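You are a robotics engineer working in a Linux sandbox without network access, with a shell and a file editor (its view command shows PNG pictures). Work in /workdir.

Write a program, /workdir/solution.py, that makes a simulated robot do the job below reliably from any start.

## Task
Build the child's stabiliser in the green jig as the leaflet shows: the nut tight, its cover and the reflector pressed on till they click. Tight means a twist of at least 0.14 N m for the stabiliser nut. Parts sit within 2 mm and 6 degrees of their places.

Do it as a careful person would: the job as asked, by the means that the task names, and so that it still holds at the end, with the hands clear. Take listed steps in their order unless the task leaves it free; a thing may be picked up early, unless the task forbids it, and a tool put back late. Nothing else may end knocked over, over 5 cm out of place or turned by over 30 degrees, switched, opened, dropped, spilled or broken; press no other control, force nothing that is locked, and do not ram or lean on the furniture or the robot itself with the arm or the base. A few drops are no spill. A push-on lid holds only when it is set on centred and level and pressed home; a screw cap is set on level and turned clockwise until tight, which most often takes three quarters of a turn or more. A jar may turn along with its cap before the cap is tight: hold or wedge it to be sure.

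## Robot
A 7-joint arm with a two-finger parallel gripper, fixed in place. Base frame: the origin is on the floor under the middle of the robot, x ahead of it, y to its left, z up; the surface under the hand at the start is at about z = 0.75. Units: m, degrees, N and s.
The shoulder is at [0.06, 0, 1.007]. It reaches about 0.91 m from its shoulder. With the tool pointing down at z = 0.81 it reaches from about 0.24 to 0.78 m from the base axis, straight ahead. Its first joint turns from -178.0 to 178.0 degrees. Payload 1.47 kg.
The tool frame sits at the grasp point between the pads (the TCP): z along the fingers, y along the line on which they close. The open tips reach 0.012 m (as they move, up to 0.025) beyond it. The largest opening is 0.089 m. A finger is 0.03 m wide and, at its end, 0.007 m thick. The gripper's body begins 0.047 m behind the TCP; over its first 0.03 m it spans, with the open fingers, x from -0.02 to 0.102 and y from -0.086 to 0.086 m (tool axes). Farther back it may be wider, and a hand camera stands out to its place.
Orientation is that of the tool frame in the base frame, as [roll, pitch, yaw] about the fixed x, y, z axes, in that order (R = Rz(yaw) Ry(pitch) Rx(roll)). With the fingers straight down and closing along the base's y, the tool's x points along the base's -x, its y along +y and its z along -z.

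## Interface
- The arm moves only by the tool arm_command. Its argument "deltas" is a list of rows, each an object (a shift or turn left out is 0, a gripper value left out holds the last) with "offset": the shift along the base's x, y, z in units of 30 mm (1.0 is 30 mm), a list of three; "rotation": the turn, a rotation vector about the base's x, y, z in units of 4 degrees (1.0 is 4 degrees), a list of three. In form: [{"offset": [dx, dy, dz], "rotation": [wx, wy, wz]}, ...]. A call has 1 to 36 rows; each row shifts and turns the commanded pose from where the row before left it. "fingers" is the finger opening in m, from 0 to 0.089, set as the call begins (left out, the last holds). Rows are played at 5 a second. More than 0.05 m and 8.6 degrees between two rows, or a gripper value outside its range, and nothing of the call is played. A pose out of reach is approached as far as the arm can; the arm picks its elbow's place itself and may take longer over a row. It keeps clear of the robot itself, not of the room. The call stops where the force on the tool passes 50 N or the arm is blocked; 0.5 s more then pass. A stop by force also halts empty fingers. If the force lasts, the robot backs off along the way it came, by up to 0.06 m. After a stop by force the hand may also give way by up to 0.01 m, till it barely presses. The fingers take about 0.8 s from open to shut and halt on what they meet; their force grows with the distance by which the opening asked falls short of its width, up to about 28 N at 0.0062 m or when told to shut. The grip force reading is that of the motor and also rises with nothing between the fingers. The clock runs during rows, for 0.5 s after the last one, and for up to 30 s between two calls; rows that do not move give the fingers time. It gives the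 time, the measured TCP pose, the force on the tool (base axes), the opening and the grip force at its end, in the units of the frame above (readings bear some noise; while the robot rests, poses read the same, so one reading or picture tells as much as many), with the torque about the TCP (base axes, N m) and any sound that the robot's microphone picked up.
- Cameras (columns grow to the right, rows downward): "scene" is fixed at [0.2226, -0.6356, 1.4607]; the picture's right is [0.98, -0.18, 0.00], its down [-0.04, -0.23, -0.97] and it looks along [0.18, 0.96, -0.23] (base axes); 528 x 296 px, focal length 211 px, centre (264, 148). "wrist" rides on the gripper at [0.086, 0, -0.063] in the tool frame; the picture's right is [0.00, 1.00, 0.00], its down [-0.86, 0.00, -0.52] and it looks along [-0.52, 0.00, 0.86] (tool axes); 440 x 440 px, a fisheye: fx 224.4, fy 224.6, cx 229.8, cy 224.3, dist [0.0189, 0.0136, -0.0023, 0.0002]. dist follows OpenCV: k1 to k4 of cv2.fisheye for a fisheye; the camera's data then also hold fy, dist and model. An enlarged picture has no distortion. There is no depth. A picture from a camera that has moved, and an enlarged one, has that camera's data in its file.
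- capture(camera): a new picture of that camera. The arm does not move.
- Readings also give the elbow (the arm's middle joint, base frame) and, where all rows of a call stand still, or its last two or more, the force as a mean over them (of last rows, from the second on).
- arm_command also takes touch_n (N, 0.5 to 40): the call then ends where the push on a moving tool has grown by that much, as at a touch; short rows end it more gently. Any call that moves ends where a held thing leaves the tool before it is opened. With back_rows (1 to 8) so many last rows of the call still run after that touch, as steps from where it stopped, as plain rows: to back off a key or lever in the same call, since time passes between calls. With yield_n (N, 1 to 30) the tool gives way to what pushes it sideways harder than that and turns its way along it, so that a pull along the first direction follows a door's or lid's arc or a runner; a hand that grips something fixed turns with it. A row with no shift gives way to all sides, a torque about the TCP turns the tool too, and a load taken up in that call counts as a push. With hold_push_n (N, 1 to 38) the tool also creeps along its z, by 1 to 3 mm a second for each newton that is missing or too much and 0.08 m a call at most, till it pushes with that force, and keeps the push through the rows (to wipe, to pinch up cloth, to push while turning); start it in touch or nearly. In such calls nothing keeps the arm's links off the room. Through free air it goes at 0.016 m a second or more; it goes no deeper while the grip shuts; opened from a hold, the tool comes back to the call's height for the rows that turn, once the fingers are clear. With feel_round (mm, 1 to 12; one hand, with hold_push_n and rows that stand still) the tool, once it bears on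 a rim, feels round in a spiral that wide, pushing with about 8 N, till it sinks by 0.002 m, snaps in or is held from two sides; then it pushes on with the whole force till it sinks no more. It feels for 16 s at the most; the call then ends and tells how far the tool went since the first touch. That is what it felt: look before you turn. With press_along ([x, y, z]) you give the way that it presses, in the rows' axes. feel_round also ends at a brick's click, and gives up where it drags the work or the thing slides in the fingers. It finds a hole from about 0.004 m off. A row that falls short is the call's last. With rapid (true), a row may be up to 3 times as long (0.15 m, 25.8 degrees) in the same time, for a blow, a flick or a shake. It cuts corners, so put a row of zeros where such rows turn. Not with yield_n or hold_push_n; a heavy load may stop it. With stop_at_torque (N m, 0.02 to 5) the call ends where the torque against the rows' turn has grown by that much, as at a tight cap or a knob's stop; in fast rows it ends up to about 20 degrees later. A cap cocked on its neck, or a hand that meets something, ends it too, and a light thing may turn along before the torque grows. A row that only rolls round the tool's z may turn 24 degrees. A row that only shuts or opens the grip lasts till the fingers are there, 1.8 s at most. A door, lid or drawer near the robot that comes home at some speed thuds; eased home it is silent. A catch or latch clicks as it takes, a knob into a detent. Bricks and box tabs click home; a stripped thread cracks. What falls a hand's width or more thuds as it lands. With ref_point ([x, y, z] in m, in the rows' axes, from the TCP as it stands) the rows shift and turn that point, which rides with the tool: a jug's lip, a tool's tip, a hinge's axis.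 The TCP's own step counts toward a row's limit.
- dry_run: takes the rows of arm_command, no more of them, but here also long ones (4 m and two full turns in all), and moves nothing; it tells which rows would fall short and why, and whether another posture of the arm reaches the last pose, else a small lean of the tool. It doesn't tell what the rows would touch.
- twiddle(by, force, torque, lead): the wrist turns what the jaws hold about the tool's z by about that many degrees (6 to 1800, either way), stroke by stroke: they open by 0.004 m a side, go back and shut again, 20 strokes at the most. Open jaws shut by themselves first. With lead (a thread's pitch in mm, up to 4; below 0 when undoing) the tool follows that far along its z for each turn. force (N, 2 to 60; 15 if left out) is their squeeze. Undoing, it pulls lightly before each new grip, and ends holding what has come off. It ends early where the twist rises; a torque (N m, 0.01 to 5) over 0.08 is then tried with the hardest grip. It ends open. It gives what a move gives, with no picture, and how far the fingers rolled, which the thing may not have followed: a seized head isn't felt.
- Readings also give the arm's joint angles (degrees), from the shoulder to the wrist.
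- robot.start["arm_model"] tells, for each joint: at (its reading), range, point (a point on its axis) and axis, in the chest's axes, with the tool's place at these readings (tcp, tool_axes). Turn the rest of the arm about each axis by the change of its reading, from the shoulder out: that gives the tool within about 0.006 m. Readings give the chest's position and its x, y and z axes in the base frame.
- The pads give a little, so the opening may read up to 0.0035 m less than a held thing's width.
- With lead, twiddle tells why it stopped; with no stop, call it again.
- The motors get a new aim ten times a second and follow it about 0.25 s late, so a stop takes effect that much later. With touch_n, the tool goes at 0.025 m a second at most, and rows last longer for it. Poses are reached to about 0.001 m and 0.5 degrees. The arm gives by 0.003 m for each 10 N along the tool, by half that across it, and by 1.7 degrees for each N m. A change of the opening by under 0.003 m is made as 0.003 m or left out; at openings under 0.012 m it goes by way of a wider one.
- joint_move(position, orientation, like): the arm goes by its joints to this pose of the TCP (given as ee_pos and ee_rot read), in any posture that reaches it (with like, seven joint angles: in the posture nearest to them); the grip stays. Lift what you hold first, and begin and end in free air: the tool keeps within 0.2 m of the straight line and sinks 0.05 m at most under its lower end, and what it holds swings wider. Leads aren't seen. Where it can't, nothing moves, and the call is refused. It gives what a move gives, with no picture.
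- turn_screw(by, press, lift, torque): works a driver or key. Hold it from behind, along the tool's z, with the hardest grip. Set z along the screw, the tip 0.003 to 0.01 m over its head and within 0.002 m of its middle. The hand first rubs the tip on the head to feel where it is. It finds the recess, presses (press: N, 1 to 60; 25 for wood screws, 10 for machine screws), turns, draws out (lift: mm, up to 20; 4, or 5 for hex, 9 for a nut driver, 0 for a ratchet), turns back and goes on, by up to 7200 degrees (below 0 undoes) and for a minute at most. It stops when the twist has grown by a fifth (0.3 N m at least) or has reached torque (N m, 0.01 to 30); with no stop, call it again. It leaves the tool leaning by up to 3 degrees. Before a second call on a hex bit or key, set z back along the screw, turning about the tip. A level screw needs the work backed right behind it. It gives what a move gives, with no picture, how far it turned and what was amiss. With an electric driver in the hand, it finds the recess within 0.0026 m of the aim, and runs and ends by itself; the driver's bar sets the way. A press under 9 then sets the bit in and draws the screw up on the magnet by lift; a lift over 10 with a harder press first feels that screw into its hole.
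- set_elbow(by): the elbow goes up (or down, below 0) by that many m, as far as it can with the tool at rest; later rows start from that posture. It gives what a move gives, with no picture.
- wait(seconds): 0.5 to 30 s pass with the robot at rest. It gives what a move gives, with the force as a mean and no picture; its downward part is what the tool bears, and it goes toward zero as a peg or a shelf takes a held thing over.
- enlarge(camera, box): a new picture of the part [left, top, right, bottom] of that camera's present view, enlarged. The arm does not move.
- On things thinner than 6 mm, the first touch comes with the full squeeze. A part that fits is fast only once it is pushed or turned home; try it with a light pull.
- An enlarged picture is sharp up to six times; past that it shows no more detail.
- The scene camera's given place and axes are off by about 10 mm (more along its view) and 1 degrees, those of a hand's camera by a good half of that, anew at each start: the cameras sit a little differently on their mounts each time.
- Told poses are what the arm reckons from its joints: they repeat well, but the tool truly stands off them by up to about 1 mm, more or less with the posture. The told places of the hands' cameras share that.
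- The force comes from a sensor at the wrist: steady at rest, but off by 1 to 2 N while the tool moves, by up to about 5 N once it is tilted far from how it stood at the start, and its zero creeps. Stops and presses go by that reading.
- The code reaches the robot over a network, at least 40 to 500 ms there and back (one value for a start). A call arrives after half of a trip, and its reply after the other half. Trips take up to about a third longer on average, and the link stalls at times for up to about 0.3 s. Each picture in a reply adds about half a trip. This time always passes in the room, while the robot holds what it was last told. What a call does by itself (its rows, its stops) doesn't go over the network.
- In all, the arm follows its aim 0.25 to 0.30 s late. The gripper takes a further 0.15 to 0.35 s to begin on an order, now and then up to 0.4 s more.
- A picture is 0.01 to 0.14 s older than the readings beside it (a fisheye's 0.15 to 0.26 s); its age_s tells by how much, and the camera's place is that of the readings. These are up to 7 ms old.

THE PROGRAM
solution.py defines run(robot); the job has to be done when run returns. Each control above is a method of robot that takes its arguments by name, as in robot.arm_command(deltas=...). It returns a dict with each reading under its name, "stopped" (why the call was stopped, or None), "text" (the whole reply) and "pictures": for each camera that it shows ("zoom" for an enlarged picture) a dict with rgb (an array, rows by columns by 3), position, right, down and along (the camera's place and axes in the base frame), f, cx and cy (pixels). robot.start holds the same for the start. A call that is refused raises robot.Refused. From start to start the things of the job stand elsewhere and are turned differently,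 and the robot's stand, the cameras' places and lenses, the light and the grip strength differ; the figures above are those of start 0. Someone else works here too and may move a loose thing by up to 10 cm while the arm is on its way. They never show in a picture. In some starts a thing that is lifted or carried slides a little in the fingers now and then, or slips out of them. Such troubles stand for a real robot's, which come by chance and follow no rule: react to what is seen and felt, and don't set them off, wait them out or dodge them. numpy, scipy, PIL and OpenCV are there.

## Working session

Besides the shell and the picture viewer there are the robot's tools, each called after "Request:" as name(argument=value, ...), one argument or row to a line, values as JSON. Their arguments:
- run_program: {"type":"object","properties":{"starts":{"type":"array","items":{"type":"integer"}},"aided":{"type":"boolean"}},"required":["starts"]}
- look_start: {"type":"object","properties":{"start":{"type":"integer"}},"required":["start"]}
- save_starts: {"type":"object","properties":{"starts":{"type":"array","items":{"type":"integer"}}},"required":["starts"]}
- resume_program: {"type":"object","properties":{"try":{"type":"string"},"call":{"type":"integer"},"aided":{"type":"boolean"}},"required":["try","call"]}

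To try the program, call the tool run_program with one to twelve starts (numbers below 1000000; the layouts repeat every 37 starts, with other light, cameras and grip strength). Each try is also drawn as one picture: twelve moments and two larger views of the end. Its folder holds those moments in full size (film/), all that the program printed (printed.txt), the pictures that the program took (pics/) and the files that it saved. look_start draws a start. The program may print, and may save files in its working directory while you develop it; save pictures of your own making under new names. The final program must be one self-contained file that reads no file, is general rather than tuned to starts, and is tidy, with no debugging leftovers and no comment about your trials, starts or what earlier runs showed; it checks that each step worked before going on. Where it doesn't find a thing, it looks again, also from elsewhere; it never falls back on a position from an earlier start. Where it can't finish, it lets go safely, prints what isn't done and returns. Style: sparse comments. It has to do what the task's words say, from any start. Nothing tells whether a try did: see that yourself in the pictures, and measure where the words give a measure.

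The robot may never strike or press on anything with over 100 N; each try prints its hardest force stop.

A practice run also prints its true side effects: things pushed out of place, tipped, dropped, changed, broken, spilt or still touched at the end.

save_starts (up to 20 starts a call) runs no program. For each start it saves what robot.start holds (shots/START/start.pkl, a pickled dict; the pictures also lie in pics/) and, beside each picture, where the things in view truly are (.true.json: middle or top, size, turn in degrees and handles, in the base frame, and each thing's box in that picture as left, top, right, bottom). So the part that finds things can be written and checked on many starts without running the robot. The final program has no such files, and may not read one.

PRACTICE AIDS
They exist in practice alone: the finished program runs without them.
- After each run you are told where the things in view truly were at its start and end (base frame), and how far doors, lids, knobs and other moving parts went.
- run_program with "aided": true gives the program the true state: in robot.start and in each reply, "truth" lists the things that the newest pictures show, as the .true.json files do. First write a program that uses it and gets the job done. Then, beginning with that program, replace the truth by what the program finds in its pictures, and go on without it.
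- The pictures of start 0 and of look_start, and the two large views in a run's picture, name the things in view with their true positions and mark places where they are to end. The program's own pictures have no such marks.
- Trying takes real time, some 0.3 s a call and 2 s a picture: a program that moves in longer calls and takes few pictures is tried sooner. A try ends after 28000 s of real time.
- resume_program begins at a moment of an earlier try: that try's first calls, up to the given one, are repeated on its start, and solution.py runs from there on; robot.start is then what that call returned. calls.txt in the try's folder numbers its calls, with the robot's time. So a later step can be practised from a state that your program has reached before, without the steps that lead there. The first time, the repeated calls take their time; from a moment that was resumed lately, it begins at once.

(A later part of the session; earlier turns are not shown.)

```bash
cd /workdir && ./mk.sh && cp -r src src_050 && wc -l src/*.py dev.py solution.py && cat src/a_core.py src/b_view.py
```

```text
   343 src/a_core.py
   203 src/b_view.py
    78 src/c_things.py
   327 src/c_units.py
   223 src/d_site.py
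   213 src/e_find.py
   340 src/f_hand.py
   280 src/g_job.py
   129 dev.py
  2136 solution.py
  4272 total
"""Builds the child's stabiliser in the green jig. Lengths are in mm, angles in degrees."""
from collections import namedtuple
from functools import lru_cache
from itertools import product

import cv2
import numpy as np
from scipy.optimize import least_squares
from scipy.spatial import cKDTree
from scipy.spatial.transform import Rotation

UP = np.array([0.0, 0.0, 1.0])
DOWN = [0, 0, -1]
OPEN = 88.0


class Trouble(Exception):
    """A step did not work."""


class Lost(Exception):
    """The job cannot be finished."""


# ---------------------------------------------------------------- geometry

def vec(*xs):
    return np.array(xs, float)


def norm(v):
    return np.linalg.norm(v, axis=-1)


def wrap(angle, period=360.0):
    return (angle + period / 2) % period - period / 2


def bearing(v):
    return np.degrees(np.arctan2(v[1], v[0]))


def turn(*rotvec):
    return cv2.Rodrigues(np.radians(vec(*rotvec)))[0]


def turn_of(R):
    return np.degrees(Rotation.from_matrix(R).as_rotvec())


class Frame:
    def __init__(self, p, R=np.eye(3)):
        self.p, self.R = np.array(p, float), R

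    def __call__(self, *local):
        return np.asarray(local[0] if len(local) == 1 else local, float) @ self.R.T + self.p

    def __mul__(self, other):
        return Frame(self(other.p), self.R @ other.R)

    def local(self, points):
        return (points - self.p) @ self.R

    def inverse(self):
        return Frame(-self.p @ self.R, self.R.T)

    def moved(self, shift):
        return Frame(self.p + shift, self.R)

    @property
    def yaw(self):
        return bearing(self.R[:, 0])

    @property
    def lean(self):
        return np.degrees(np.arccos(np.clip(self.R[2, 2], -1, 1)))


def upright(p, yaw=0.0):
    return Frame(p, turn(0, 0, yaw))


def tool_frame(p, yaw, tilt=0.0, cant=0.0):
    """Fingers down with the camera towards yaw; a tilt swings the camera over the fingertips, a cant lifts one finger."""
    return Frame(p, turn(0, 0, yaw) @ turn(0, -tilt, 0) @ turn(180 - cant, 0, 0))


def tool_angles(tool):
    x, y, z = tool.R[2]
    return vec(tool.yaw, *np.degrees([np.arctan2(x, np.hypot(y, z)), np.arctan2(y, -z)]))


def box_distance(points, middle, half):
    out = np.abs(points - middle) - half
    return norm(np.maximum(out, 0)) + np.minimum(out.max(-1), 0)


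class Box:
    def __init__(self, x, y, z, frame=Frame((0, 0, 0))):
        self.span, self.frame = np.sort(vec(x, y, z)), frame
        self.middle, self.half = self.span.mean(1), np.ptp(self.span, axis=1) / 2

    def at(self, frame):
        return Box(*self.span, frame * self.frame)

    def distance(self, points):
        return box_distance(self.frame.local(points), self.middle, self.half)

    def hides(self, eye, points, margin=0.0):
        eye = self.frame.local(eye)
        way = self.frame.local(points) - eye + 1e-9
        a, b = (self.span[:, 0] - margin - eye) / way, (self.span[:, 1] + margin - eye) / way
        return np.maximum(np.minimum(a, b).max(-1), 0) < np.minimum(np.maximum(a, b).min(-1), 1)

    def skin(self, step=6.0):
        axes = [np.linspace(lo, hi, int(np.ceil((hi - lo) / step)) + 1) for lo, hi in self.span]
        grid = np.stack(np.meshgrid(*axes), -1).reshape(-1, 3)
        return self.frame(grid[((grid == self.span[:, 0]) | (grid == self.span[:, 1])).any(1)])


def drum(radius, low, high):
    """Points on the wall and top of an upright cylinder."""
    rims = [(radius, z) for z in np.linspace(low, high, int((high - low) / 6) + 2)]
    rims += [(r, high) for r in np.arange(0.1, radius, 6)]
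    return np.vstack([ring(r, z, int(r * 1.5) + 6)[:, :3] for r, z in rims])


# Outlines are rows of a point and its tangent.
def ring(radius, z, n=48, start=0.0, end=360.0, x=0.0):
    a = np.radians(start + (np.arange(n) + 0.5) * (end - start) / n)
    return np.c_[x + radius * np.cos(a), radius * np.sin(a), np.full(n, z), -np.sin(a), np.cos(a), np.zeros(n)]


def line(a, b, n=10):
    a, b = vec(*a), vec(*b)
    return np.c_[a + np.linspace(0.1, 0.9, n)[:, None] * (b - a), np.tile((b - a) / norm(b - a), (n, 1))]


def hexagon(flats, z):
    corners = ring(flats / 3 ** 0.5, z, 6)[:, :3]
    return np.vstack([line(corners[k - 1], corners[k], 8) for k in range(6)])


def facing(outline, eye, slope=0):
    """The points of an anticlockwise outline whose face the eye sees. The slope is that of the face's
    normal: 0 on an outer wall, 90 on a top and 180 in a bore."""
    normals = np.cos(np.radians(slope)) * np.cross(outline[:, 3:], UP) + np.sin(np.radians(slope)) * UP
    return outline[(normals * (eye - outline[:, :3])).sum(1) > 0]


def circles(eye, *edges):
    """What the eye sees of a round thing's edges, each given by its radius, height and slope."""
    return np.vstack([facing(ring(radius, z, int(np.clip(5 * radius, 32, 64))), eye, slope) for radius, z, slope in edges])


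def flanks(radius, low, high, eye, n=12):
    """The two side lines of an upright cylinder."""
    away = np.hypot(eye[0], eye[1])
    if away < radius + 25:
        return np.zeros((0, 6))
    angles = np.radians(bearing(eye)) + vec(-1, 1) * np.arccos(radius / away)
    feet = radius * np.c_[np.cos(angles), np.sin(angles)]
    return np.vstack([line((*f, low), (*f, high), n) for f in feet])


# ---------------------------------------------------------------- the arm

def tip_depth(gap):
    """How far the fingertips reach beyond the tool's origin."""
    return np.sqrt(55.0 ** 2 - (gap / 2 - 9.0) ** 2) - 30.0


# The gripper's body, the wrist and the camera.
HAND_BODY = [Box((-22, 22), (-53, 53), (-78, -47)), Box((-28, 28), (-53, 53), (-95, -78)), Box((-39, 39), (-53, 53), (-160, -95)),
             Box((-62, -30), (-18, 18), (-130, -78)), Box((-48, 48), (-62, 62), (-300, -160)),
             Box((66, 108), (-15, 15), (-88, -46)), Box((30, 90), (-7, 7), (-125, -70))]


@lru_cache(None)
def finger_boxes(gap, side=1):
    """A finger from its tip to its root, then its bent outer link in slices."""
    tip, inner = tip_depth(gap), gap / 2
    swing = np.radians(60.5) - np.arcsin((inner - 9) / 55)
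    elbow = 35 + 55.5 * np.cos(swing), -91 + 55.5 * np.sin(swing)
    sizes = [(15.5, inner + 8, tip - 16, tip), (16, inner + 15, tip - 44, tip - 16), (17, inner + 24, -50, tip - 44)]
    cuts = np.linspace(-95, tip - 44, 8)
    for low, high in zip(cuts, cuts[1:]):
        outer = np.interp(np.clip(elbow[1], low, high), (-98, elbow[1] - 3, elbow[1] + 6, tip - 44), (46, elbow[0], elbow[0], inner + 19))
        sizes.append((9, outer + 1, low, high))
    return [Box((-x, x), (side * inner, side * outer), z) for x, outer, *z in sizes]


@lru_cache(None)
def half_hand(gap):
    """The middles and half sizes of the boxes on one side of the hand."""
    boxes = finger_boxes(gap) + HAND_BODY
    return np.array([box.middle for box in boxes]), np.array([box.half for box in boxes])


class Arm:
    def __init__(self, robot):
        self.robot, self.clicks = robot, 0
        self.read(robot.start)
        self.aim = self.tool
        model = robot.start["arm_model"]
        chest = vec(*robot.start["chest position"]) * 1000
        self.zero, self.limits = vec(*model["at"]), np.array(model["range"])
        self.pivots = np.array(model["point"]) * 1000 + chest
        self.axes = np.array(model["axis"]) / norm(np.array(model["axis"]))[:, None]
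        self.home = Frame(vec(*model["tcp"]) * 1000 + chest, self.tool.R)
        self.shoulder = self.pivots[0]

    def read(self, reply):
        self.reply = reply
        self.tool = Frame(vec(*reply["ee_pos"]) * 1000, Rotation.from_euler("xyz", reply["ee_rot"], degrees=True).as_matrix())
        self.gap = reply["finger_gap"] * 1000
        self.force = vec(*reply["wrist_force"])
        self.joints = vec(*reply["joint angles"])
        self.clicks += any(sound in str(reply.get("heard")) for sound in ("snap", "click"))
        return reply

    def forward(self, joints):
        chain, pivots, axes = Frame((0, 0, 0)), [], []
        for pivot, axis, angle in zip(self.pivots, self.axes, joints - self.zero):
            pivots.append(chain(pivot))
            axes.append(chain.R @ axis)
            R = turn(*axis * angle)
            chain = chain * Frame(pivot - R @ pivot, R)
        return chain * self.home, np.array(pivots), np.array(axes)

    def wrist_roll(self, tool):
        return wrap(bearing(tool.p - self.shoulder) - tool.yaw)

    def wrist_point(self, tool):
        flange = tool(0, 0, -247)
        out = flange - self.shoulder
        out -= tool.R[:, 2] * (out @ tool.R[:, 2])
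        return flange - 76 * out / norm(out)

    def stretch(self, tool):
        return norm(self.wrist_point(tool) - self.shoulder)

    def wrist_angles(self, tool):
        """About how the last three joints stand for this pose, with the elbow up."""
        out = self.wrist_point(tool) - self.shoulder
        span = norm(out)
        droop = np.degrees(np.arccos(np.clip((351 ** 2 + span ** 2 - 298 ** 2) / (702 * span), -1, 1)) - np.arcsin(out[2] / span)) + 12.75
        along, aside, above = tool.R[:, 2] @ turn(0, 0, bearing(out)) @ turn(0, droop, 0)
        hinge = np.cross(turn(0, 0, bearing(out)) @ turn(0, droop, 0)[:, 0], tool.R[:, 2]) @ tool.R
        return np.degrees([np.arctan2(aside, -above), np.arccos(along), np.arctan2(-hinge[0], -hinge[1])])

    def reaches(self, tool, slack=0):
        (twist, bend, roll), (_, tilt, cant) = self.wrist_angles(tool), tool_angles(tool)
        return 230 - slack < self.stretch(tool) < 641 + slack / 4 and abs(self.wrist_roll(tool)) < 158 + slack \
            and abs(twist) < 95 + slack and bend > 24 - slack and abs(roll) < 160 + slack and tilt < 72 + slack / 4 and abs(cant) < 50

    def tangled(self):
        return abs(self.joints[6] - self.wrist_angles(self.tool)[2]) > 60 or self.joints[5] < 5 or abs(self.joints[2]) > 95

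    def raise_elbow(self):
        """The arm lets its elbow sink sideways to spare the wrist, which brings the forearm near the bench."""
        elbow, wrist = self.forward(self.joints)[1][3:5] - self.shoulder
        if abs(np.cross(wrist, elbow)[2]) / norm(wrist[:2]) > 120 and elbow[2] < 170:
            self.read(self.robot.set_elbow(by=0.25))

    def pulled_in(self, tool):
        inward = (self.shoulder - tool.p) * (1, 1, 0)
        for _ in range(4):
            tool = tool.moved(inward / norm(inward) * max(0, self.stretch(tool) - 640) * 1.2)
        return tool

    def posture(self, tool):
        """Joint angles for the pose with the elbow up."""
        joints = vec(bearing(tool.p - self.shoulder), 20, 0, 90, 0, 70, self.wrist_roll(tool))
        for _ in range(40):
            now, pivots, axes = self.forward(joints)
            miss = np.r_[tool.p - now.p, 300 * np.radians(turn_of(tool.R @ now.R.T))]
            J = np.r_[np.cross(axes, now.p - pivots).T, 300 * axes.T]
            step = np.degrees(J.T @ np.linalg.solve(J @ J.T + 100 * np.eye(6), miss))
            joints = np.clip(joints + step * min(1, 20 / (np.abs(step).max() + 1e-9)), *self.limits.T)
        return joints

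    def swing_to(self, tool):
        angles = Rotation.from_matrix(tool.R).as_euler("xyz", degrees=True)
        self.read(self.robot.joint_move(position=(tool.p / 1000).tolist(), orientation=angles.tolist(),
                                        like=self.posture(tool).tolist()))
        self.aim = self.tool

    def between(self, a, b, step, angle=8.0):
        """Poses from a to b that turn the way round the wrist allows."""
        angles, sweep = tool_angles(a), tool_angles(b) - tool_angles(a)
        sweep[0] = wrap(bearing(b.p - self.shoulder) - bearing(a.p - self.shoulder)) - self.wrist_roll(b) + self.wrist_roll(a)
        n = int(max(norm(b.p - a.p) / step, norm(sweep) / angle)) + 1
        return [tool_frame(a.p + (b.p - a.p) * k / n, *angles + sweep * k / n) for k in range(1, n)] + [b]

    def play(self, steps, **options):
        """Runs steps of shift and turn; tells whether they all ran."""
        rows = []
        for shift, spin in steps:
            n = int(max(norm(shift) / 49, norm(spin) / 8.5)) + 1
            rows += [{"offset": (shift / n / 30).tolist(), "rotation": (spin / n / 4).tolist()}] * n
        for k in range(0, len(rows), 36):
            if self.read(self.robot.arm_command(deltas=rows[k:k + 36], **options))["stopped"]:
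                self.aim = self.tool
                return False
        # The tool scatters round its aim, so each reading corrects the aim only in part.
        miss = self.tool.p - self.aim.p - sum(shift for shift, _ in steps)
        self.aim = self.tool.moved(-0.7 * miss * (norm(miss) < 2))
        return True

    def follow(self, poses, **options):
        steps = [(b.p - a.p, turn_of(b.R @ a.R.T)) for a, b in zip([self.aim] + poses, poses)]
        return self.play(steps + still(2), **options)

    def move(self, tool, step=35.0, **options):
        return self.follow(self.between(self.aim, tool, step), **options)

    def shift(self, by, step=20.0, **options):
        n = int(norm(by) / step) + 1
        return self.play([(by / n, np.zeros(3))] * n + still(2), **options)

    def fingers(self, gap):
        rows = 4 + int(abs(gap - self.gap) / 20)
        self.play(still(rows), fingers=min(gap, OPEN) / 1000)

    def twiddle(self, **options):
        """Turns what is between the fingers, then draws them off it and unwinds the wrist."""
        reply = self.read(self.robot.twiddle(**options))
        self.aim = self.tool
        self.shift(UP * 25)
        excess = self.joints[6] - np.clip(self.joints[6], -100, 100)
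        rows = int(abs(excess) / 8) + 1
        self.play([(np.zeros(3), UP * excess / rows)] * rows + still(2))
        return reply

    def rest(self):
        self.read(self.robot.wait(seconds=0.5))


def still(rows):
    return [(np.zeros(3), np.zeros(3))] * rows


# ---------------------------------------------------------------- pictures

class View:
    """A picture from the hand camera, whose told place is corrected by the mount error."""

    def __init__(self, picture, tool, gap, error):
        self.rgb = picture["rgb"]
        self.smooth = cv2.GaussianBlur(self.rgb.astype(np.float32), (0, 0), 0.8)
        u, _, v = np.linalg.svd(np.c_[picture["right"], picture["down"], picture["along"]])
        self.told = Frame(vec(*picture["position"]) * 1000, u @ v)
        self.focal = vec(picture["f"], picture.get("fy", picture["f"]))
        self.centre = vec(picture["cx"], picture["cy"]) - 0.5
        self.dist = picture.get("dist")
        self.tool, self.gap = tool, gap
        self.eye = self.told * error

    def project(self, points, eye=None):
        d = (eye or self.eye).local(points)
        if self.dist is None:
            return d[..., :2] / np.maximum(d[..., 2:], 1e-3) * self.focal + self.centre
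        r = norm(d[..., :2])[..., None] + 1e-9
        t = np.arctan2(r, d[..., 2:])
        return d[..., :2] / r * t * np.polyval([*self.dist[::-1], 1], t * t) * self.focal + self.centre

    def sample(self, image, pixels):
        flat = pixels.reshape(-1, pixels.shape[-2], 2).astype(np.float32)
        values = cv2.remap(image, flat, None, cv2.INTER_LINEAR, borderMode=cv2.BORDER_REPLICATE)
        return values.reshape(pixels.shape[:-1] + image.shape[2:])

    def shows(self, points, boxes=(), margin=1.0):
        pixels = self.project(points)
        seen = ((pixels > 3) & (pixels < vec(*self.rgb.shape[1::-1]) - 4)).all(-1)
        if self.dist is not None:
            seen &= norm(pixels - self.centre) < 225
        for box in finger_boxes(round(self.gap))[:3] + finger_boxes(round(self.gap), -1)[:3] + HAND_BODY[:1]:
            seen &= ~box.at(self.tool).hides(self.eye.p, points, margin)
        for box in boxes:
            seen &= ~box.hides(self.eye.p, points)
        return seen

    def scale(self, point):
        """Pixels to the millimetre at this point."""
        return self.focal[0] / (norm(point - self.eye.p) if self.dist is not None else self.eye.local(point)[2])

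    def slopes(self, blur):
        brightness = self.smooth.mean(2, keepdims=True) + 60
        dx, dy = (cv2.Sobel(self.smooth, cv2.CV_32F, *order) / 8 * 150 / brightness for order in ((1, 0), (0, 1)))
        return cv2.GaussianBlur(np.dstack([(dx * dx).sum(2), (dx * dy).sum(2), (dy * dy).sum(2)]), (0, 0), blur)

    def ray(self, pixels):
        """The directions of an enlarged picture's pixels."""
        flat = (pixels - self.centre) / self.focal
        return np.concatenate([flat, np.ones_like(flat[..., :1])], -1) @ self.eye.R.T

    def steps_across(self, points, tangents, reach):
        """The picture's colour steps along the outline's normals, out to reach pixels."""
        pixels = self.project(points)
        along = self.project(points + 0.1 * tangents) - pixels
        along /= norm(along)[:, None] + 1e-9
        across = along[:, ::-1] * (1, -1)
        offsets = np.arange(-np.ceil(reach) - 1.5, np.ceil(reach) + 2, 0.5)
        lines = pixels[:, None] + offsets[:, None] * across[:, None]
        colour = sum(self.sample(self.smooth, lines + k * along[:, None]) for k in (-1.5, 0, 1.5)) / 3
        steps = norm(colour[:, 2:] - colour[:, :-2]) * 150 / (colour[:, 1:-1].mean(2) + 60)
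        return pixels, across, offsets[1:-1], steps

    def edges(self, points, tangents, reach):
        """The nearest strong edge across each point: its pixel, normal and weight."""
        reach = max(2.0, reach * self.scale(points.mean(0)))
        pixels, across, offsets, steps = self.steps_across(points, tangents, reach)
        mid = steps[:, 1:-1]
        peak = (mid >= steps[:, 2:]) & (mid >= steps[:, :-2])
        k = np.argmax(peak * np.sqrt(mid) * np.exp(-0.5 * (offsets[1:-1] / reach) ** 2), 1)
        row = np.arange(len(k))
        a, b, c = steps[row, k], steps[row, k + 1], steps[row, k + 2]
        offset = offsets[k + 1] + 0.25 * (a - c) / np.minimum(a - 2 * b + c, -1e-6)
        return pixels + offset[:, None] * across, across, peak[row, k] * np.clip((b - 2) / 6, 0, 1)

    def outline(self, shape, frame, boxes=()):
        edges = shape(frame.local(self.eye.p))
        return edges[self.shows(frame(edges[:, :3]), boxes)]


def rank(views, shape, frames, shifts, boxes=(), blur=0.0, bar=None):
    """Scores the frames, each with the shift that lays the shape on the most edges. With a bar, each
    point of the outline adds what it scores over that, so that a fuller outline counts for more."""
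    scores = np.zeros((len(frames), len(shifts)))
    for view in views:
        tensor = view.slopes(max(1.0, blur * view.scale(frames[0].p)))
        for score, frame in zip(scores, frames):
            edges = view.outline(shape, frame, boxes)
            if len(edges) < 12:
                continue
            points = frame(edges[:, :3])
            along = view.project(points + 0.1 * edges[:, 3:] @ frame.R.T) - view.project(points)
            u, v = (along / (norm(along)[:, None] + 1e-9)).T
            t = view.sample(tensor, view.project(points + shifts[:, None]))
            across = np.sqrt(np.maximum(t[..., 0] * v * v - 2 * t[..., 1] * u * v + t[..., 2] * u * u, 0))
            lengthwise = np.sqrt(np.maximum(t[..., 0] + t[..., 2] - across ** 2, 0))
            hits = np.tanh(np.maximum(across - 1.5 * lengthwise, 0) / (3 if blur else 6))
            score += hits.mean(1) if bar is None else (hits - bar).sum(1)
    return [frames[k].moved(shifts[scores[k].argmax()]) for k in np.argsort(-scores.max(1), kind="stable")]


def search(view, shape, frames, shifts, boxes=()):
    return rank([view], shape, frames, shifts, boxes)[0]


def spins(frame, angles, pivot=None, axis=UP):
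    """The frame turned by each of the angles about an axis through the pivot."""
    pivot = frame.p if pivot is None else pivot
    return [Frame(pivot, turn(*axis * angle)) * frame.moved(-pivot) for angle in angles]


def grid_of(reach, step, a=(1, 0, 0), b=(0, 1, 0)):
    line_ = np.arange(-int(reach / step), int(reach / step) + 1) * step
    return np.array([i * vec(*a) + j * vec(*b) for i in line_ for j in line_])


def cube_of(reach, step):
    return np.array(list(product(np.arange(-int(reach / step), int(reach / step) + 1) * step, repeat=3)))


def softened(misses, width):
    return np.sign(misses) * width * np.sqrt(np.log1p((misses / width) ** 2))


def match(view, shape, frame, reach, boxes=()):
    """Pairs the outline with edges; gives a function for their distance in mm, and their weights."""
    edges = view.outline(shape, frame, boxes)
    if len(edges) < 8:
        return (lambda frame, eye=None: np.zeros(0)), np.zeros(0)
    pixels, across, weight = view.edges(frame(edges[:, :3]), edges[:, 3:] @ frame.R.T, reach)
    scale = view.scale(frame(edges[:, :3].mean(0)))
    return (lambda frame, eye=None: ((view.project(frame(edges[:, :3]), eye) - pixels) * across).sum(1) / scale), weight


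def fit(views, shape, frame, slack, reaches=(1.0, 0.5, 0.3), boxes=(), axes=np.eye(3), prior=None):
    """Lays the shape on the pictures' edges. The slack is the doubt in each shift and turn along the
    axes. Gives the frame and the share of the outline that was found."""
    slack, prior = vec(*slack), prior or frame

    def posed(x):
        return Frame(prior.p + axes @ (x[:3] * slack[:3]), turn(*axes @ (x[3:] * slack[3:])) @ prior.R)

    x = np.r_[(frame.p - prior.p) @ axes, turn_of(frame.R @ prior.R.T) @ axes] / np.maximum(slack, 1e-9) * (slack > 0)
    for reach in reaches:
        pairs = [match(view, shape, posed(x), reach, boxes) for view in views]
        x = least_squares(lambda x: np.concatenate(
            [softened(miss(posed(x)), reach / 2) * weight / 0.25 for miss, weight in pairs] + [x]), x, method="lm").x
    hits = np.concatenate([(np.abs(miss(posed(x))) < max(0.3, 0.8 / view.scale(frame.p))) * weight
                           for view, (miss, weight) in zip(views, pairs)])
    return posed(x), hits.mean() if len(hits) else 0.0


def ramp(x, low, high):
    return np.clip((x - low) / (high - low), 0, 1)


def tints(rgb):
    """Redness, yellowness and brightness on a log scale."""
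    r, g, b = np.moveaxis(np.log(rgb.astype(np.float32) + 10), -1, 0)
    return r - g, g - b, (r + g + b) / 3


def ground(centre, yaw, half_x, half_y, step):
    """A level grid of points."""
    x, y = np.meshgrid(np.arange(-half_x, half_x + step / 2, step), np.arange(-half_y, half_y + step / 2, step))
    return upright(centre, yaw)(np.dstack([x, y, 0 * x]))


class Camera:
    def __init__(self, arm):
        self.arm = arm
        self.error = Frame((0, 0, 0))
        self.mounts = []
        self.lens = self.view(arm.robot.start["pictures"]["wrist"])

    def view(self, picture):
        view = View(picture, self.arm.tool, self.arm.gap, self.error)
        if len(self.mounts) < 40:
            self.mounts.append(self.arm.tool.inverse() * view.told)
            R = Rotation.from_matrix([m.R for m in self.mounts]).mean().as_matrix()
            self.told_mount = Frame(np.mean([m.p for m in self.mounts], 0), R)
        view.tool = view.told * self.told_mount.inverse()
        return view

    @property
    def mount(self):
        return self.told_mount * self.error

    def wide(self):
        return self.view(self.arm.robot.capture(camera="wrist")["pictures"]["wrist"])

    def close(self, point, radius):
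        """An enlarged picture of the ball of this radius round the point."""
        eye = self.arm.tool * self.mount
        half = np.clip(self.lens.focal[0] * np.arctan(radius / norm(point - eye.p)), 32, 130)
        x, y = np.clip(self.lens.project(point, eye), half, vec(*self.lens.rgb.shape[1::-1]) - half)
        box = [float(c) for c in (x - half, y - half, x + half, y + half)]
        return self.view(self.arm.robot.enlarge(camera="wrist", box=box)["pictures"]["zoom"])
```

```bash
cd /workdir && cat src/c_things.py src/c_units.py
```

```text
# ---------------------------------------------------------------- the things

# The jig's frame lies on the bench under the socket, with x towards the post.
PLATE = Box((-42, 168), (-30, 30), (0, 8))
POST = Box((127, 143), (-19, 19), (8, 102))
BOSS_TOP = 18.0
BENCH_FRONT = -121.0
SCREWS = vec((-33, -21, 8), (-33, 21, 8), (159, -21, 8), (159, 21, 8))
JIG_POINTS = np.vstack([Box((-42, 168), (-30, 30), (8, 8)).skin(5), POST.skin(5), drum(20, 8, 13), drum(17, 13, BOSS_TOP)])


def socket_shape(eye):
    return np.vstack([ring(16.9, BOSS_TOP), hexagon(17.6, BOSS_TOP)])


def jig_shape(eye):
    corners = [(-41.7, -29.8, 7.8), (167.6, -29.8, 7.8), (167.6, 29.8, 7.8), (-41.7, 29.8, 7.8)]
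    rim = np.vstack([line(corners[k - 1], corners[k], (14, 44)[k % 2]) for k in range(4)])
    foot = facing(rim, eye) * (1, 1, 0, 1, 1, 1)
    edges = np.vstack([socket_shape(eye), facing(rim, eye, 180), foot])
    return edges[~POST.hides(eye, edges[:, :3], 1.0)]


# The leaflet's frame lies in its sheet, at the middle of the lower edge, with y up the page.
SHEET = Box((-213, 213), (-4, 306), (-3, 1))
SHEET_SLOPE = Frame((0, 0, 3.5), turn(60, 0, 0))
LEAFLET_FOOT = Box((-210, 210), (0, 196), (0, 2))
LEAFLET_POINTS = np.vstack([SHEET_SLOPE(Box((-210, 210), (-3, 303), (0, 0)).skin(8)), Box((-210, 210), (160, 196), (2, 2)).skin(10)])


def sheet_shape(eye):
    corners = [(-210, 220, 0), (-210, 0, 0), (210, 0, 0), (210, 220, 0)]
    edges = np.vstack([line(a, b, 40) for a, b in zip(corners, corners[1:])])
    return np.c_[SHEET_SLOPE(edges[:, :3]), edges[:, 3:] @ SHEET_SLOPE.R.T]


def greenness(view):
    red, yellow, _ = tints(view.smooth)
    return ramp(-red, 0.08, 0.2) * ramp(yellow, 0.0, 0.1)


def spot_jig(view, level):
    """The place of a green plate of the jig's size in a wide picture, which way round unknown."""
    points = ground((*view.eye.p[:2], level + 6), 0, 520, 520, 4.0)
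    seen = view.shows(points)
    green = view.sample(greenness(view), view.project(points)) * seen
    bare = view.sample(ramp(tints(view.smooth)[0], 0.03, 0.09), view.project(points)) * seen
    best = (0.0, None)
    for yaw in range(0, 180, 4):
        x, y = np.abs(np.moveaxis(ground((0, 0, 0), -yaw, 132, 132, 4.0)[..., :2], -1, 0))
        inside, around = (x < 100) & (y < 27), (x < 122) & (y < 49) & ((x > 108) | (y > 35))
        score = cv2.filter2D(green, -1, inside / inside.sum()) * cv2.filter2D(bare, -1, around / around.sum())
        if score.max() > best[0]:
            middle = points.reshape(-1, 3)[score.argmax()]
            best = (score.max(), upright((*middle[:2], level), yaw))
    return best[1] if best[0] > 0.45 else None


def spot_leaflet(view, near, bench_tint, reach, swing):
    """The leaflet's place, searched for round the frame given, or None."""
    red, yellow, light = tints(view.smooth)
    paper = ramp(red + yellow - sum(bench_tint[:2]), -0.12, -0.24) * ramp(red, -0.15, -0.08) * ramp(light - bench_tint[2], -0.5, -0.2)
    edges = sheet_shape(None)
    outward = np.cross(edges[:, 3:], SHEET_SLOPE.R[:, 2])
    scores, frames = [], [near]
    for step, turn_step in ((10, 3.0), (3, 1.0)):
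        best, shifts = (0.0, frames[-1]), grid_of(reach, step)
        for angle in np.arange(-swing, swing + 0.1, turn_step):
            frame = frames[-1] * upright((0, 0, 0), angle)
            inner, outer = (view.sample(paper, view.project(frame(edges[::2, :3] + side * outward[::2]) + shifts[:, None]))
                            for side in (-step - 3, step + 3))
            score = (inner * (1 - outer)).mean(1)
            if score.max() > best[0]:
                best = (score.max(), frame.moved(shifts[score.argmax()]))
        scores.append(best[0])
        frames.append(best[1])
        reach, swing = 12, 3
    return fit([view], sheet_shape, frames[-1], (4, 4, 0, 0, 0, 1.5), (4, 2))[0] if max(scores) > 0.4 else None
# A part's frame lies at the foot of its axis.
def bolt_shape(eye):
    head = hexagon(16.9, 6.4)
    head = head[~Box((-5, 5), (-5, 5), (6.4, 65)).hides(eye, head[:, :3])]
    return np.vstack([head, circles(eye, (4.0, 65, 90), (4.85, 64.1, 0)), flanks(4.9, 42, 62, eye)])


def washer_shape(eye):
    """The chamfers can be told from the rims only from the side."""
    if eye[2] > 0.93 * norm(eye):
        return circles(eye, (12.4, 2.3, 90), (5.5, 2.3, 90))
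    return circles(eye, (12.0, 2.5, 90), (12.47, 1.9, 30), (12.47, 0.35, 0), (5.72, 2.5, 90), (5.33, 2.1, 150), (5.33, 0.35, 180))


def bush_shape(eye):
    return np.vstack([circles(eye, (5.28, 33.4, 135), (5.86, 34, 90), (7.1, 34, 90), (7.55, 33.5, 45), (7.55, 0.45, 0)), flanks(7.5, 8, 32, eye)])


def wheel_shape(eye):
    rim = ring(46.95, 21.0, 96)
    return np.vstack([ring(7.8, 32.8), ring(14.7, 33.0), rim[~Box((-14, 14), (-14, 14), (0, 33)).hides(eye, rim[:, :3])]])


def nut_shape(eye):
    return np.vstack([hexagon(16.9, 8.4), facing(hexagon(16.9, 0), eye), ring(5.3, 8.4, 32)])


def cover_shape(eye):
    return np.vstack([circles(eye, (11.95, 15.2, 180), (12.75, 0.4, 0)), flanks(12.85, 1, 13, eye)])


def reflector_shape(eye):
    return circles(eye, (8.92, 15, 90), (10.62, 12.1, 32), (11.5, 11.65, 0), (11.5, 5.05, 0))


# The leg's frame lies under its bolt hole, with x towards the slot.
LEG_BEND = [(0, 0), (65, 0), (99, 36), (152, 36)]
REFLECTOR_HOLE = 42.0


def leg_shape(eye):
    edges = [ring(5.35, 4, 32), ring(2.8, 4, 16, x=REFLECTOR_HOLE), ring(12.9, 4, 24, 90, 270), ring(12.9, 40, 24, -90, 90, 152)]
    for (x0, z0), (x1, z1) in zip(LEG_BEND, LEG_BEND[1:]):
        edges += [line((x0, y, z0 + 4), (x1, y, z1 + 4), 16) for y in (-12.9, 12.9)]
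    return np.vstack(edges)


LEG_BOXES = [Box((-13, 66), (-13, 13), (0, 4)), Box((97, 165), (-13, 13), (36, 40)),
             Box((0, 50), (-13, 13), (0, 4), Frame((65, 0, 0), turn(0, -46.6, 0)))]
LEG_REST = [Box((-8, 152), (-22, 22), (-20, -12)), Box((8, 32), (-22, 22), (-12, 0)), Box((122, 150), (-22, 22), (-12, 36))]
PEG_BOARD = [Box((-25, 25), (-25, 25), (-20, -10)), Box((-3, 3), (-3, 3), (-10, 4))]


class Kind:
    """A sort of part, made of drums or boxes; a period of 60 makes the first drum a hexagon. The fingers
    close to width round the point grip, and their lowest corner stays above low. It counts as seen when
    a picture shows the share bar of its outline."""

    def __init__(self, name, stuffs, from_above, bar, width, grip, low, drums=(), boxes=(), bore=(0, 0), rims=(), period=0, two_way=False):
        self.name, self.stuffs, self.from_above, self.bar = name, stuffs, from_above, bar
        self.width, self.grip, self.low = width, vec(*grip), low
        self.drums, self.slabs, self.bore, self.period, self.two_way = drums, boxes, bore, period, two_way
        self.boxes = list(boxes) + [Box((-r, r), (-r, r), z) for r, *z in drums]
        self.body = np.vstack([box.skin() for box in boxes] + [drum(*size) for size in drums])
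        self.middle = (self.body.min(0) + self.body.max(0)) / 2
        self.size = np.ptp(self.body, axis=0).max() / 2
        self.round = drums[period == 60:]
        edges = [ring(r, z, min(int(4 * r), 90)) for r, z in rims or [(r, z) for r, *ends in self.round for z in ends]]
        edges += [ring(bore[0], z, int(4 * bore[0])) for z in (0, bore[1])]
        if period == 60:
            radius, _, top = drums[0]
            edges += [hexagon(radius * 3 ** 0.5, z)[::2] for z in (0, top)]
            edges += [line(corner, corner + UP * top, 4) for corner in ring(radius, 0, 6)[:, :3]]
        if boxes:
            edges += [from_above(None), from_above(None) - (0, 0, 4, 0, 0, 0)]
        self.edges = np.vstack(edges)

    def contains(self, points):
        r, z = np.hypot(points[..., 0], points[..., 1]), points[..., 2]
        inside = [(r < radius - (0.2, 1.4)[(radius, low, high) not in self.round]) & (z > low - 0.01) & (z < high + 0.01)
                  for radius, low, high in self.drums] + [box.distance(points) < -0.2 for box in self.slabs]
        return np.any(inside, 0) & ~((r < self.bore[0] + 0.1) & (z < self.bore[1] + 0.1))

    def outline(self, eye):
        """All the edges that the eye sees."""
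        edges = np.vstack([self.edges] + [flanks(r, low, high, eye, int((high - low) / 2)) for r, low, high in self.round])
        way = (eye - self.middle) / norm(eye - self.middle)
        return edges[~self.contains(edges[:, None, :3] + np.geomspace(0.7, 2 * self.size, 16)[:, None] * way).any(1)]

    def shape(self, eye):
        """From above, only the edges that show best."""
        away = eye - self.grip
        return self.from_above(eye) if away[2] > 0.3 * norm(away) else self.outline(eye)


BOLT = Kind("bolt", ["steel", "tinted"], bolt_shape, 0.6, 10, (0, 0, 52), 34, [(9.8, 0, 6.4), (5, 6.4, 65)], period=60)
WASHER = Kind("washer", ["steel", "tinted"], washer_shape, 0.55, 25, (0, 0, 2.5), -2, [(12.5, 0, 2.5)], bore=(5.4, 2.5), two_way=True)
BUSH = Kind("bush", ["brass"], bush_shape, 0.55, 15, (0, 0, 24), 10, [(7.5, 0, 34)], bore=(5.3, 34), two_way=True)
WHEEL = Kind("wheel", ["pink"], wheel_shape, 0.55, 30, (0, 0, 28), 21, [(58, 0, 21), (15, 21, 33)], bore=(7.8, 33))
# Between hub and rim the wheel is sunk.
RECESS, RECESS_FLOOR = 44.0, 13.8
WHEEL.body = np.vstack([WHEEL.body[norm(WHEEL.body[:, :2]) > RECESS], drum(15, RECESS_FLOOR, 33), ring(RECESS, 21, 120)[:, :3],
                        *(ring(r, RECESS_FLOOR, int(r))[:, :3] for r in (22, 30, 38))])
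LEG = Kind("leg", ["steel"], leg_shape, 0.4, 26, (58, 0, 2), -7, boxes=LEG_BOXES, period=360)
NUT = Kind("nut", ["steel", "tinted"], nut_shape, 0.62, 17, (0, 0, 5.5), 1.6, [(9.8, 0, 8.4)], bore=(5.3, 8.4), period=60, two_way=True)
COVER = Kind("cover", ["black", "steel"], cover_shape, 0.7, 26, (0, 0, 9), 2, [(12.9, 0, 15), (1, 15, 18)], bore=(10.5, 14))
REFLECTOR = Kind("reflector", ["orange", "black", "steel"], reflector_shape, 0.7, 23, (0, 0, 10), 6, [(2.6, 0, 5), (11.5, 5, 12.2), (9.5, 12.2, 14.8)],
                 rims=[(2.5, 0), (11.5, 5.05), (11.5, 11.65), (10.62, 12.1), (8.92, 15)])


class Part:
    def __init__(self, kind, frame, fallen=False):
        self.kind, self.frame, self.fallen = kind, frame, fallen

    @property
    def middle(self):
        return self.frame(self.kind.middle)

    def points(self):
        return self.frame(self.kind.body)


def colours(view, bench_tint, boxes):
    """Maps of how well each pixel of an enlarged picture shows each stuff, and of what is in sight."""
    red, yellow, light = (tint - bench for tint, bench in zip(tints(view.smooth), bench_tint))
    grey = ramp(red + yellow, -0.13, -0.25) * ramp(red, -0.36, -0.27) * ramp(red, 0.05, -0.03)
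    maps = {"steel": grey * ramp(light, -0.85, -0.45), "black": grey * ramp(light, -0.25, -0.5),
            "pink": ramp(red, 0.1, 0.25) * ramp(yellow, -0.2, -0.35), "orange": ramp(red, 0.02, 0.1) * ramp(yellow, 0.26, 0.4),
            "brass": ramp(yellow, 0.15, 0.35) * ramp(red, 0.4, 0.3), "dark": ramp(light, -0.7, -1.3),
            "tinted": ramp(yellow, -0.08, -0.16) * ramp(red, 0.4, 0.28) * ramp(red, -0.42, -0.33) * ramp(light, -0.9, -0.6),
            "green": greenness(view), "bench": ramp(np.abs(red + yellow), 0.2, 0.1) * ramp(np.abs(red), 0.12, 0.07) * ramp(light, -1.1, -0.8)}
    maps.update({"no " + name: 1 - shade for name, shade in maps.items()})
    pixels = np.dstack(np.meshgrid(*[np.arange(2.0, size, 4) for size in view.rgb.shape[1::-1]]))
    in_sight = cv2.erode(view.shows(view.eye.p + view.ray(pixels) * 2000, boxes, 3.0).astype(np.float32), np.ones((3, 3)))
    return maps, cv2.resize(in_sight, view.rgb.shape[1::-1])


def rings(z, *radii):
    return np.vstack([ring(r, z, 10)[:, :3] for r in radii])


def bars(x0, x1, y, z0, z1=None):
    return np.vstack([line((x0, side, z0), (x1, side, z0 if z1 is None else z1), 6)[:, :3] for side in (-y, y)])


# The stuffs that show above the spot where a part stands; the leg's spot lies under its flat end.
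MARKS = {
    BOLT: [("steel", rings(65, 2)), ("steel", rings(6.4, 7)), ("no steel", rings(6, 14)), ("no steel", rings(65, 9))],
    WASHER: [("steel", rings(2.5, 7.5, 10.5)), ("no steel", rings(2.5, 3.5)), ("no steel", rings(2.5, 15.5))],
    BUSH: [("brass", rings(34, 6.3)), ("dark", rings(34, 3)), ("no dark", rings(34, 6.8)), ("no brass", rings(34, 11))],
    WHEEL: [("pink", rings(33, 11)), ("pink", rings(21, 44)), ("steel", rings(21, 52)), ("no pink", rings(21, 52))],
    LEG: [("steel", bars(-45, 15, 8, 4)), ("steel", bars(45, 110, 9, 40)), ("steel", bars(15, 49, 7, 4, 40)),
          ("no steel", bars(-50, 15, 18, 4)), ("no steel", bars(50, 110, 18, 40)),
          ("no steel", bars(66, 102, 1, 40)), ("no steel", rings(4, 2) - (50, 0, 0))],
    NUT: [("steel", rings(8.4, 7)), ("no steel", rings(8.4, 3)), ("no steel", rings(8.4, 12))],
    COVER: [("black", rings(16, 4, 9)), ("no black", rings(12, 17))],
    REFLECTOR: [("orange", rings(15, 3, 8)), ("no orange", rings(15, 13))],
}


# The leans at which a part stays on level ground.
RESTS = {BOLT: (0, 94), WASHER: (0,), BUSH: (0, 90), WHEEL: (0,), LEG: (), NUT: (0, 90), COVER: (0, 90, 180), REFLECTOR: (0, 29, 180)}


class Sight:
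    """An enlarged picture sorted into stuffs."""

    def __init__(self, view, bench_tint, boxes):
        self.view = view
        self.maps, self.in_sight = colours(view, bench_tint, boxes)

    def read(self, stuff, points):
        """How much of the stuff shows at the points, and whether they are in sight."""
        pixels = self.view.project(points)
        return self.view.sample(self.maps[stuff], pixels), self.view.sample(self.in_sight, pixels)

    def beside(self, known, margin):
        """A map of what is in sight and not among the known points."""
        image = self.in_sight.copy()
        radii = np.clip(margin * self.view.focal[0] / norm(known - self.view.eye.p), 1, 40).astype(int).tolist()
        for pixel, radius in zip(np.clip(self.view.project(known), -999, 999).astype(int).tolist(), radii):
            cv2.circle(image, pixel, radius, 0, -1)
        return image

    def evidence(self, kind, known):
        """A map that is 1 where the part's stuff shows, -1 on plain ground and 0 on known things."""
        free = self.beside(known, 4)
        own = np.max([self.maps[stuff] * (self.in_sight if stuff in ("pink", "orange") else free) for stuff in kind.stuffs], 0)
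        plain = np.max([self.maps[stuff] for stuff in ("bench", "green", "pink") if stuff not in kind.stuffs], 0)
        return (own - plain * (1 - own) * self.in_sight).astype(np.float32)

    def likeness(self, marks, spots, R):
        score, sure = np.ones(len(spots)), np.ones(len(spots))
        for stuff, points in marks:
            shade, seen = self.read(stuff, spots[:, None] + points @ R.T)
            score *= (shade * seen).sum(1) / (seen.sum(1) + 1e-6)
            sure = np.minimum(sure, ramp(seen.mean(1), 0.5, 0.9))
        return score, sure


def spot_parts(sights, kind, spots):
    """Scores and frames of the likeliest places of an upright part among the spots."""
    stuff, points = MARKS[kind][0]
    probe, headings, origin = (UP * 4, range(0, 360, 4), (-50, 0, 0)) if kind is LEG else (points[0], (0,), (0, 0, 0))
    hints = [sight.read(stuff, spots + probe) for sight in sights]
    near = spots[sum(shade * seen for shade, seen in hints) > 0.3 * sum(seen for _, seen in hints) + 0.1][:30000]
    found = []
    for heading in headings if len(near) else ():
        scores, sure = np.moveaxis([sight.likeness(MARKS[kind], near, turn(0, 0, heading)) for sight in sights], 1, 0)
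        score = (scores * sure).sum(0) / np.maximum(sure.sum(0), 1)
        for _ in range(5):
            best = score.argmax()
            if score[best] > 0.15:
                found.append((score[best], upright(near[best], heading) * Frame(origin)))
            score[norm(near - near[best]) < 15] = 0
    return sorted(found, key=lambda find: -find[0])


def blobs(sight, kind, known, level):
    """The places, at about that level, of patches that may be the part, and whether they are of its main stuff."""
    view, alike = sight.view, sight.evidence(kind, known) > 0.5
    for k, image in enumerate([alike & (sight.maps[stuff] > 0.5) for stuff in kind.stuffs] + [alike]):
        patches = cv2.morphologyEx(image.astype(np.uint8), cv2.MORPH_OPEN, np.ones((3, 3)))
        _, _, stats, middles = cv2.connectedComponentsWithStats(cv2.morphologyEx(patches, cv2.MORPH_CLOSE, np.ones((5, 5))))
        for (_, _, wide, high, area), way in zip(stats[1:], view.ray(middles[1:])):
            point = view.eye.p + way * (level - view.eye.p[2]) / way[2]
            scale = view.scale(point)
            if area / scale ** 2 > 5 * kind.size and max(wide, high) / scale < 2.7 * kind.size + 4:
                yield point, k == 0


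def attitudes(kind):
    """The turns in which a part may have come to lie."""
    if kind is LEG:
        return np.array([turn(0, 0, yaw) @ turn(0, pitch, 0) @ turn(roll, 0, 0)
                         for yaw, pitch, roll in product(range(0, 360, 5), range(-28, 29, 7), (0, 18, -18, 90, -90, 180))])
    lowest = 0.5 if kind is WHEEL else -0.3 if kind is BOLT else -0.1 if kind.two_way else -1
    leans = np.degrees(np.arccos(np.linspace(1, lowest, int(min(0.75 * kind.size ** 2, 600) * (1 - lowest)))))
    return np.array([turn(0, 0, 137.5 * k) @ turn(0, lean, 0) @ turn(0, 0, roll)
                     for k, lean in enumerate(leans) for roll in range(0, 60, 20 if kind is NUT else 60)])


def shader(sights, kind, known):
    """A function that tells how much points in space look like the part, in the mean of the views."""
    maps = [(sight.view, sight.evidence(kind, known)) for sight in sights]
    return lambda points: np.mean([view.sample(image, view.project(points[None])) for view, image in maps], 0)[0]


def rough_poses(shade, kind, guess, level):
    """For each patch of space near the guess that looks like the part in all views, the frames that fill it best."""
    step, reach = 1.2 + kind.size / 30, kind.size + 22
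    corner = vec(*guess[:2] - reach - 2 * kind.size, level - 2 * kind.size)
    shape = ((vec(*guess[:2] + reach + 2 * kind.size, level + 120 + 2 * kind.size) - corner) / step).astype(int)
    cells = corner + step * np.indices(shape).reshape(3, -1).T
    inside = (np.abs(cells - vec(*guess[:2], level + 60)) < (reach + kind.size, reach + kind.size, 64)).all(1)
    volume = np.full(len(cells), -1, np.float32)
    volume[inside] = np.concatenate([shade(chunk) for chunk in np.array_split(cells[inside], 40)])
    cells = cells[(volume > 0.55) & (norm((cells - guess)[:, :2]) < reach) & (cells[:, 2] > level)]
    strides, centre, turns = (shape[1] * shape[2], shape[2], 1), kind.body.mean(0), attitudes(kind)
    bodies = np.round((kind.body[::len(kind.body) // 60 + 1] - centre) @ turns.transpose(0, 2, 1) / step).astype(int) @ strides
    for _ in range(3):
        if len(cells) < 10:
            return
        crowd = cKDTree(cells).query_ball_point(cells, min(kind.size, 12), return_length=True)
        middle = cells[np.argmax(crowd * np.exp(-(2 * norm((cells - guess)[:, :2]) / reach) ** 2))]
        for _ in range(6):
            middle = cells[norm(cells - middle) < 1.3 * kind.size].mean(0)
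        cells = cells[norm(cells - middle) > 1.2 * kind.size]
        places = middle + cube_of(kind.size / 4 - 3, step)
        indices = np.round((places - corner) / step).astype(int) @ strides
        fills = np.array([volume[indices[:, None] + body].mean(1) for body in bodies]) - norm(places - middle) / kind.size / 10
        yield [Frame(places[fills[k].argmax()] - turns[k] @ centre, turns[k]) for k in np.argsort(-fills.max(1))[:200]]


def resting_poses(views, shade, kind, guess, boxes, floor):
    """For each way in which the part can rest on level ground, the frame near the guess that suits the views best."""
    spots = floor(guess + grid_of(kind.size / 2 + 22, 1.0))
    for lean in RESTS[kind]:
        turns = [turn(0, 0, yaw) @ turn(0, lean, 0) for yaw in (range(0, 360, 8) if lean % 180 else range(0, kind.period or 1, 8))]
        frames = [Frame(guess - R @ kind.middle * (1, 1, 0) - UP * (kind.body @ R[2]).min(), R) for R in turns]
        shifts = spots - guess
        fills = np.mean([shade(point + shifts) for frame in frames[::9] for point in frame(kind.body[::len(kind.body) // 20])], 0)
        shifts = shifts[fills > 0.6 * fills.max()]
        if len(shifts):
            yield rank(views, kind.outline, frames, shifts, boxes, 0.6, 0.3)[0]


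def find_pose(sights, kind, guess, known, boxes, floor):
    """The frame of a part that lies anyhow near the guess, from several views, and the share of its outline found."""
    views, shade = [sight.view for sight in sights], shader(sights, kind, known)
    fits, spin = [(0.0, 0.0, None)], 15 * bool(kind.period)

    def lens_agrees(sight, frame):
        front = frame.local(sight.view.eye.p)[2] > 10
        orange = sight.read("orange", frame(rings(14 if front else 5, 4, 8)))[0].mean()
        return orange if front else 1 - orange

    def judge(frame, slack, axes, bonus=1.0):
        frame, support = max((fit(views, kind.outline, frame, slack, reaches, boxes, axes)
                              for reaches in ((2.5, 1.5, 1.0, 0.6, 0.4), (0.8, 0.6, 0.5, 0.4))), key=lambda f: f[1])
        points = frame(kind.body)
        merit = (support - 0.25) * sum(len(view.outline(kind.outline, frame, boxes)) for view in views) * (0.6 + shade(points).mean())
        height = (points - floor(points))[:, 2].min()
        borne = ramp(height, -12, -5) * ramp(min(height, cKDTree(known).query(points)[0].min()), 35, 22)
        borne *= ramp(max(view.shows(points, boxes[:1]).mean() for view in views), 0.6, 0.9)
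        if kind is REFLECTOR:
            merit *= 0.2 + np.mean([lens_agrees(sight, frame) for sight in sights])
        fits.append((merit * bonus * borne, support * borne, frame))

    for frame in resting_poses(views, shade, kind, guess, boxes, floor):
        judge(frame, (3, 3, 0.15, 0, 0, 8 * bool(kind.period or frame.lean % 180 > 1)), np.eye(3), 1.25)
        judge(frame, (3, 3, 3, 10, 10, spin), frame.R)
    for frames in rough_poses(shade, kind, guess, floor(guess - 1000)[2]):
        if max(fits, key=lambda f: f[0])[1] > 0.65:
            break
        tried = []
        for frame in rank(views, kind.outline, frames, cube_of(6, 1.2), boxes, 0.8, 0.3):
            if len(tried) < 8 and all(norm(turn_of(frame.R @ other.R.T)) > 12 if kind is LEG else frame.R[:, 2] @ other.R[:, 2] < 0.985
                                      for other in tried):
                tried.append(frame)
                judge(frame, (3, 3, 3, 10, 10, spin), frame.R)
    _, support, frame = max(fits, key=lambda f: f[0])
    if support and kind.two_way and frame.lean > 90:
        frame = frame * Frame(2 * kind.middle, turn(0, 180, 0))
    if support > 0.3 and frame.lean < 45:
        frame, support = max((frame, support), fit(views, kind.shape, frame, (1, 1, 1, 4, 4, spin / 5), (0.8, 0.5, 0.3), boxes, frame.R), key=lambda f: f[1])
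    return frame, support and support * ramp(np.percentile(shade(frame(0.8 * kind.body + 0.2 * kind.middle)), 85), -0.1, 0.3)
```

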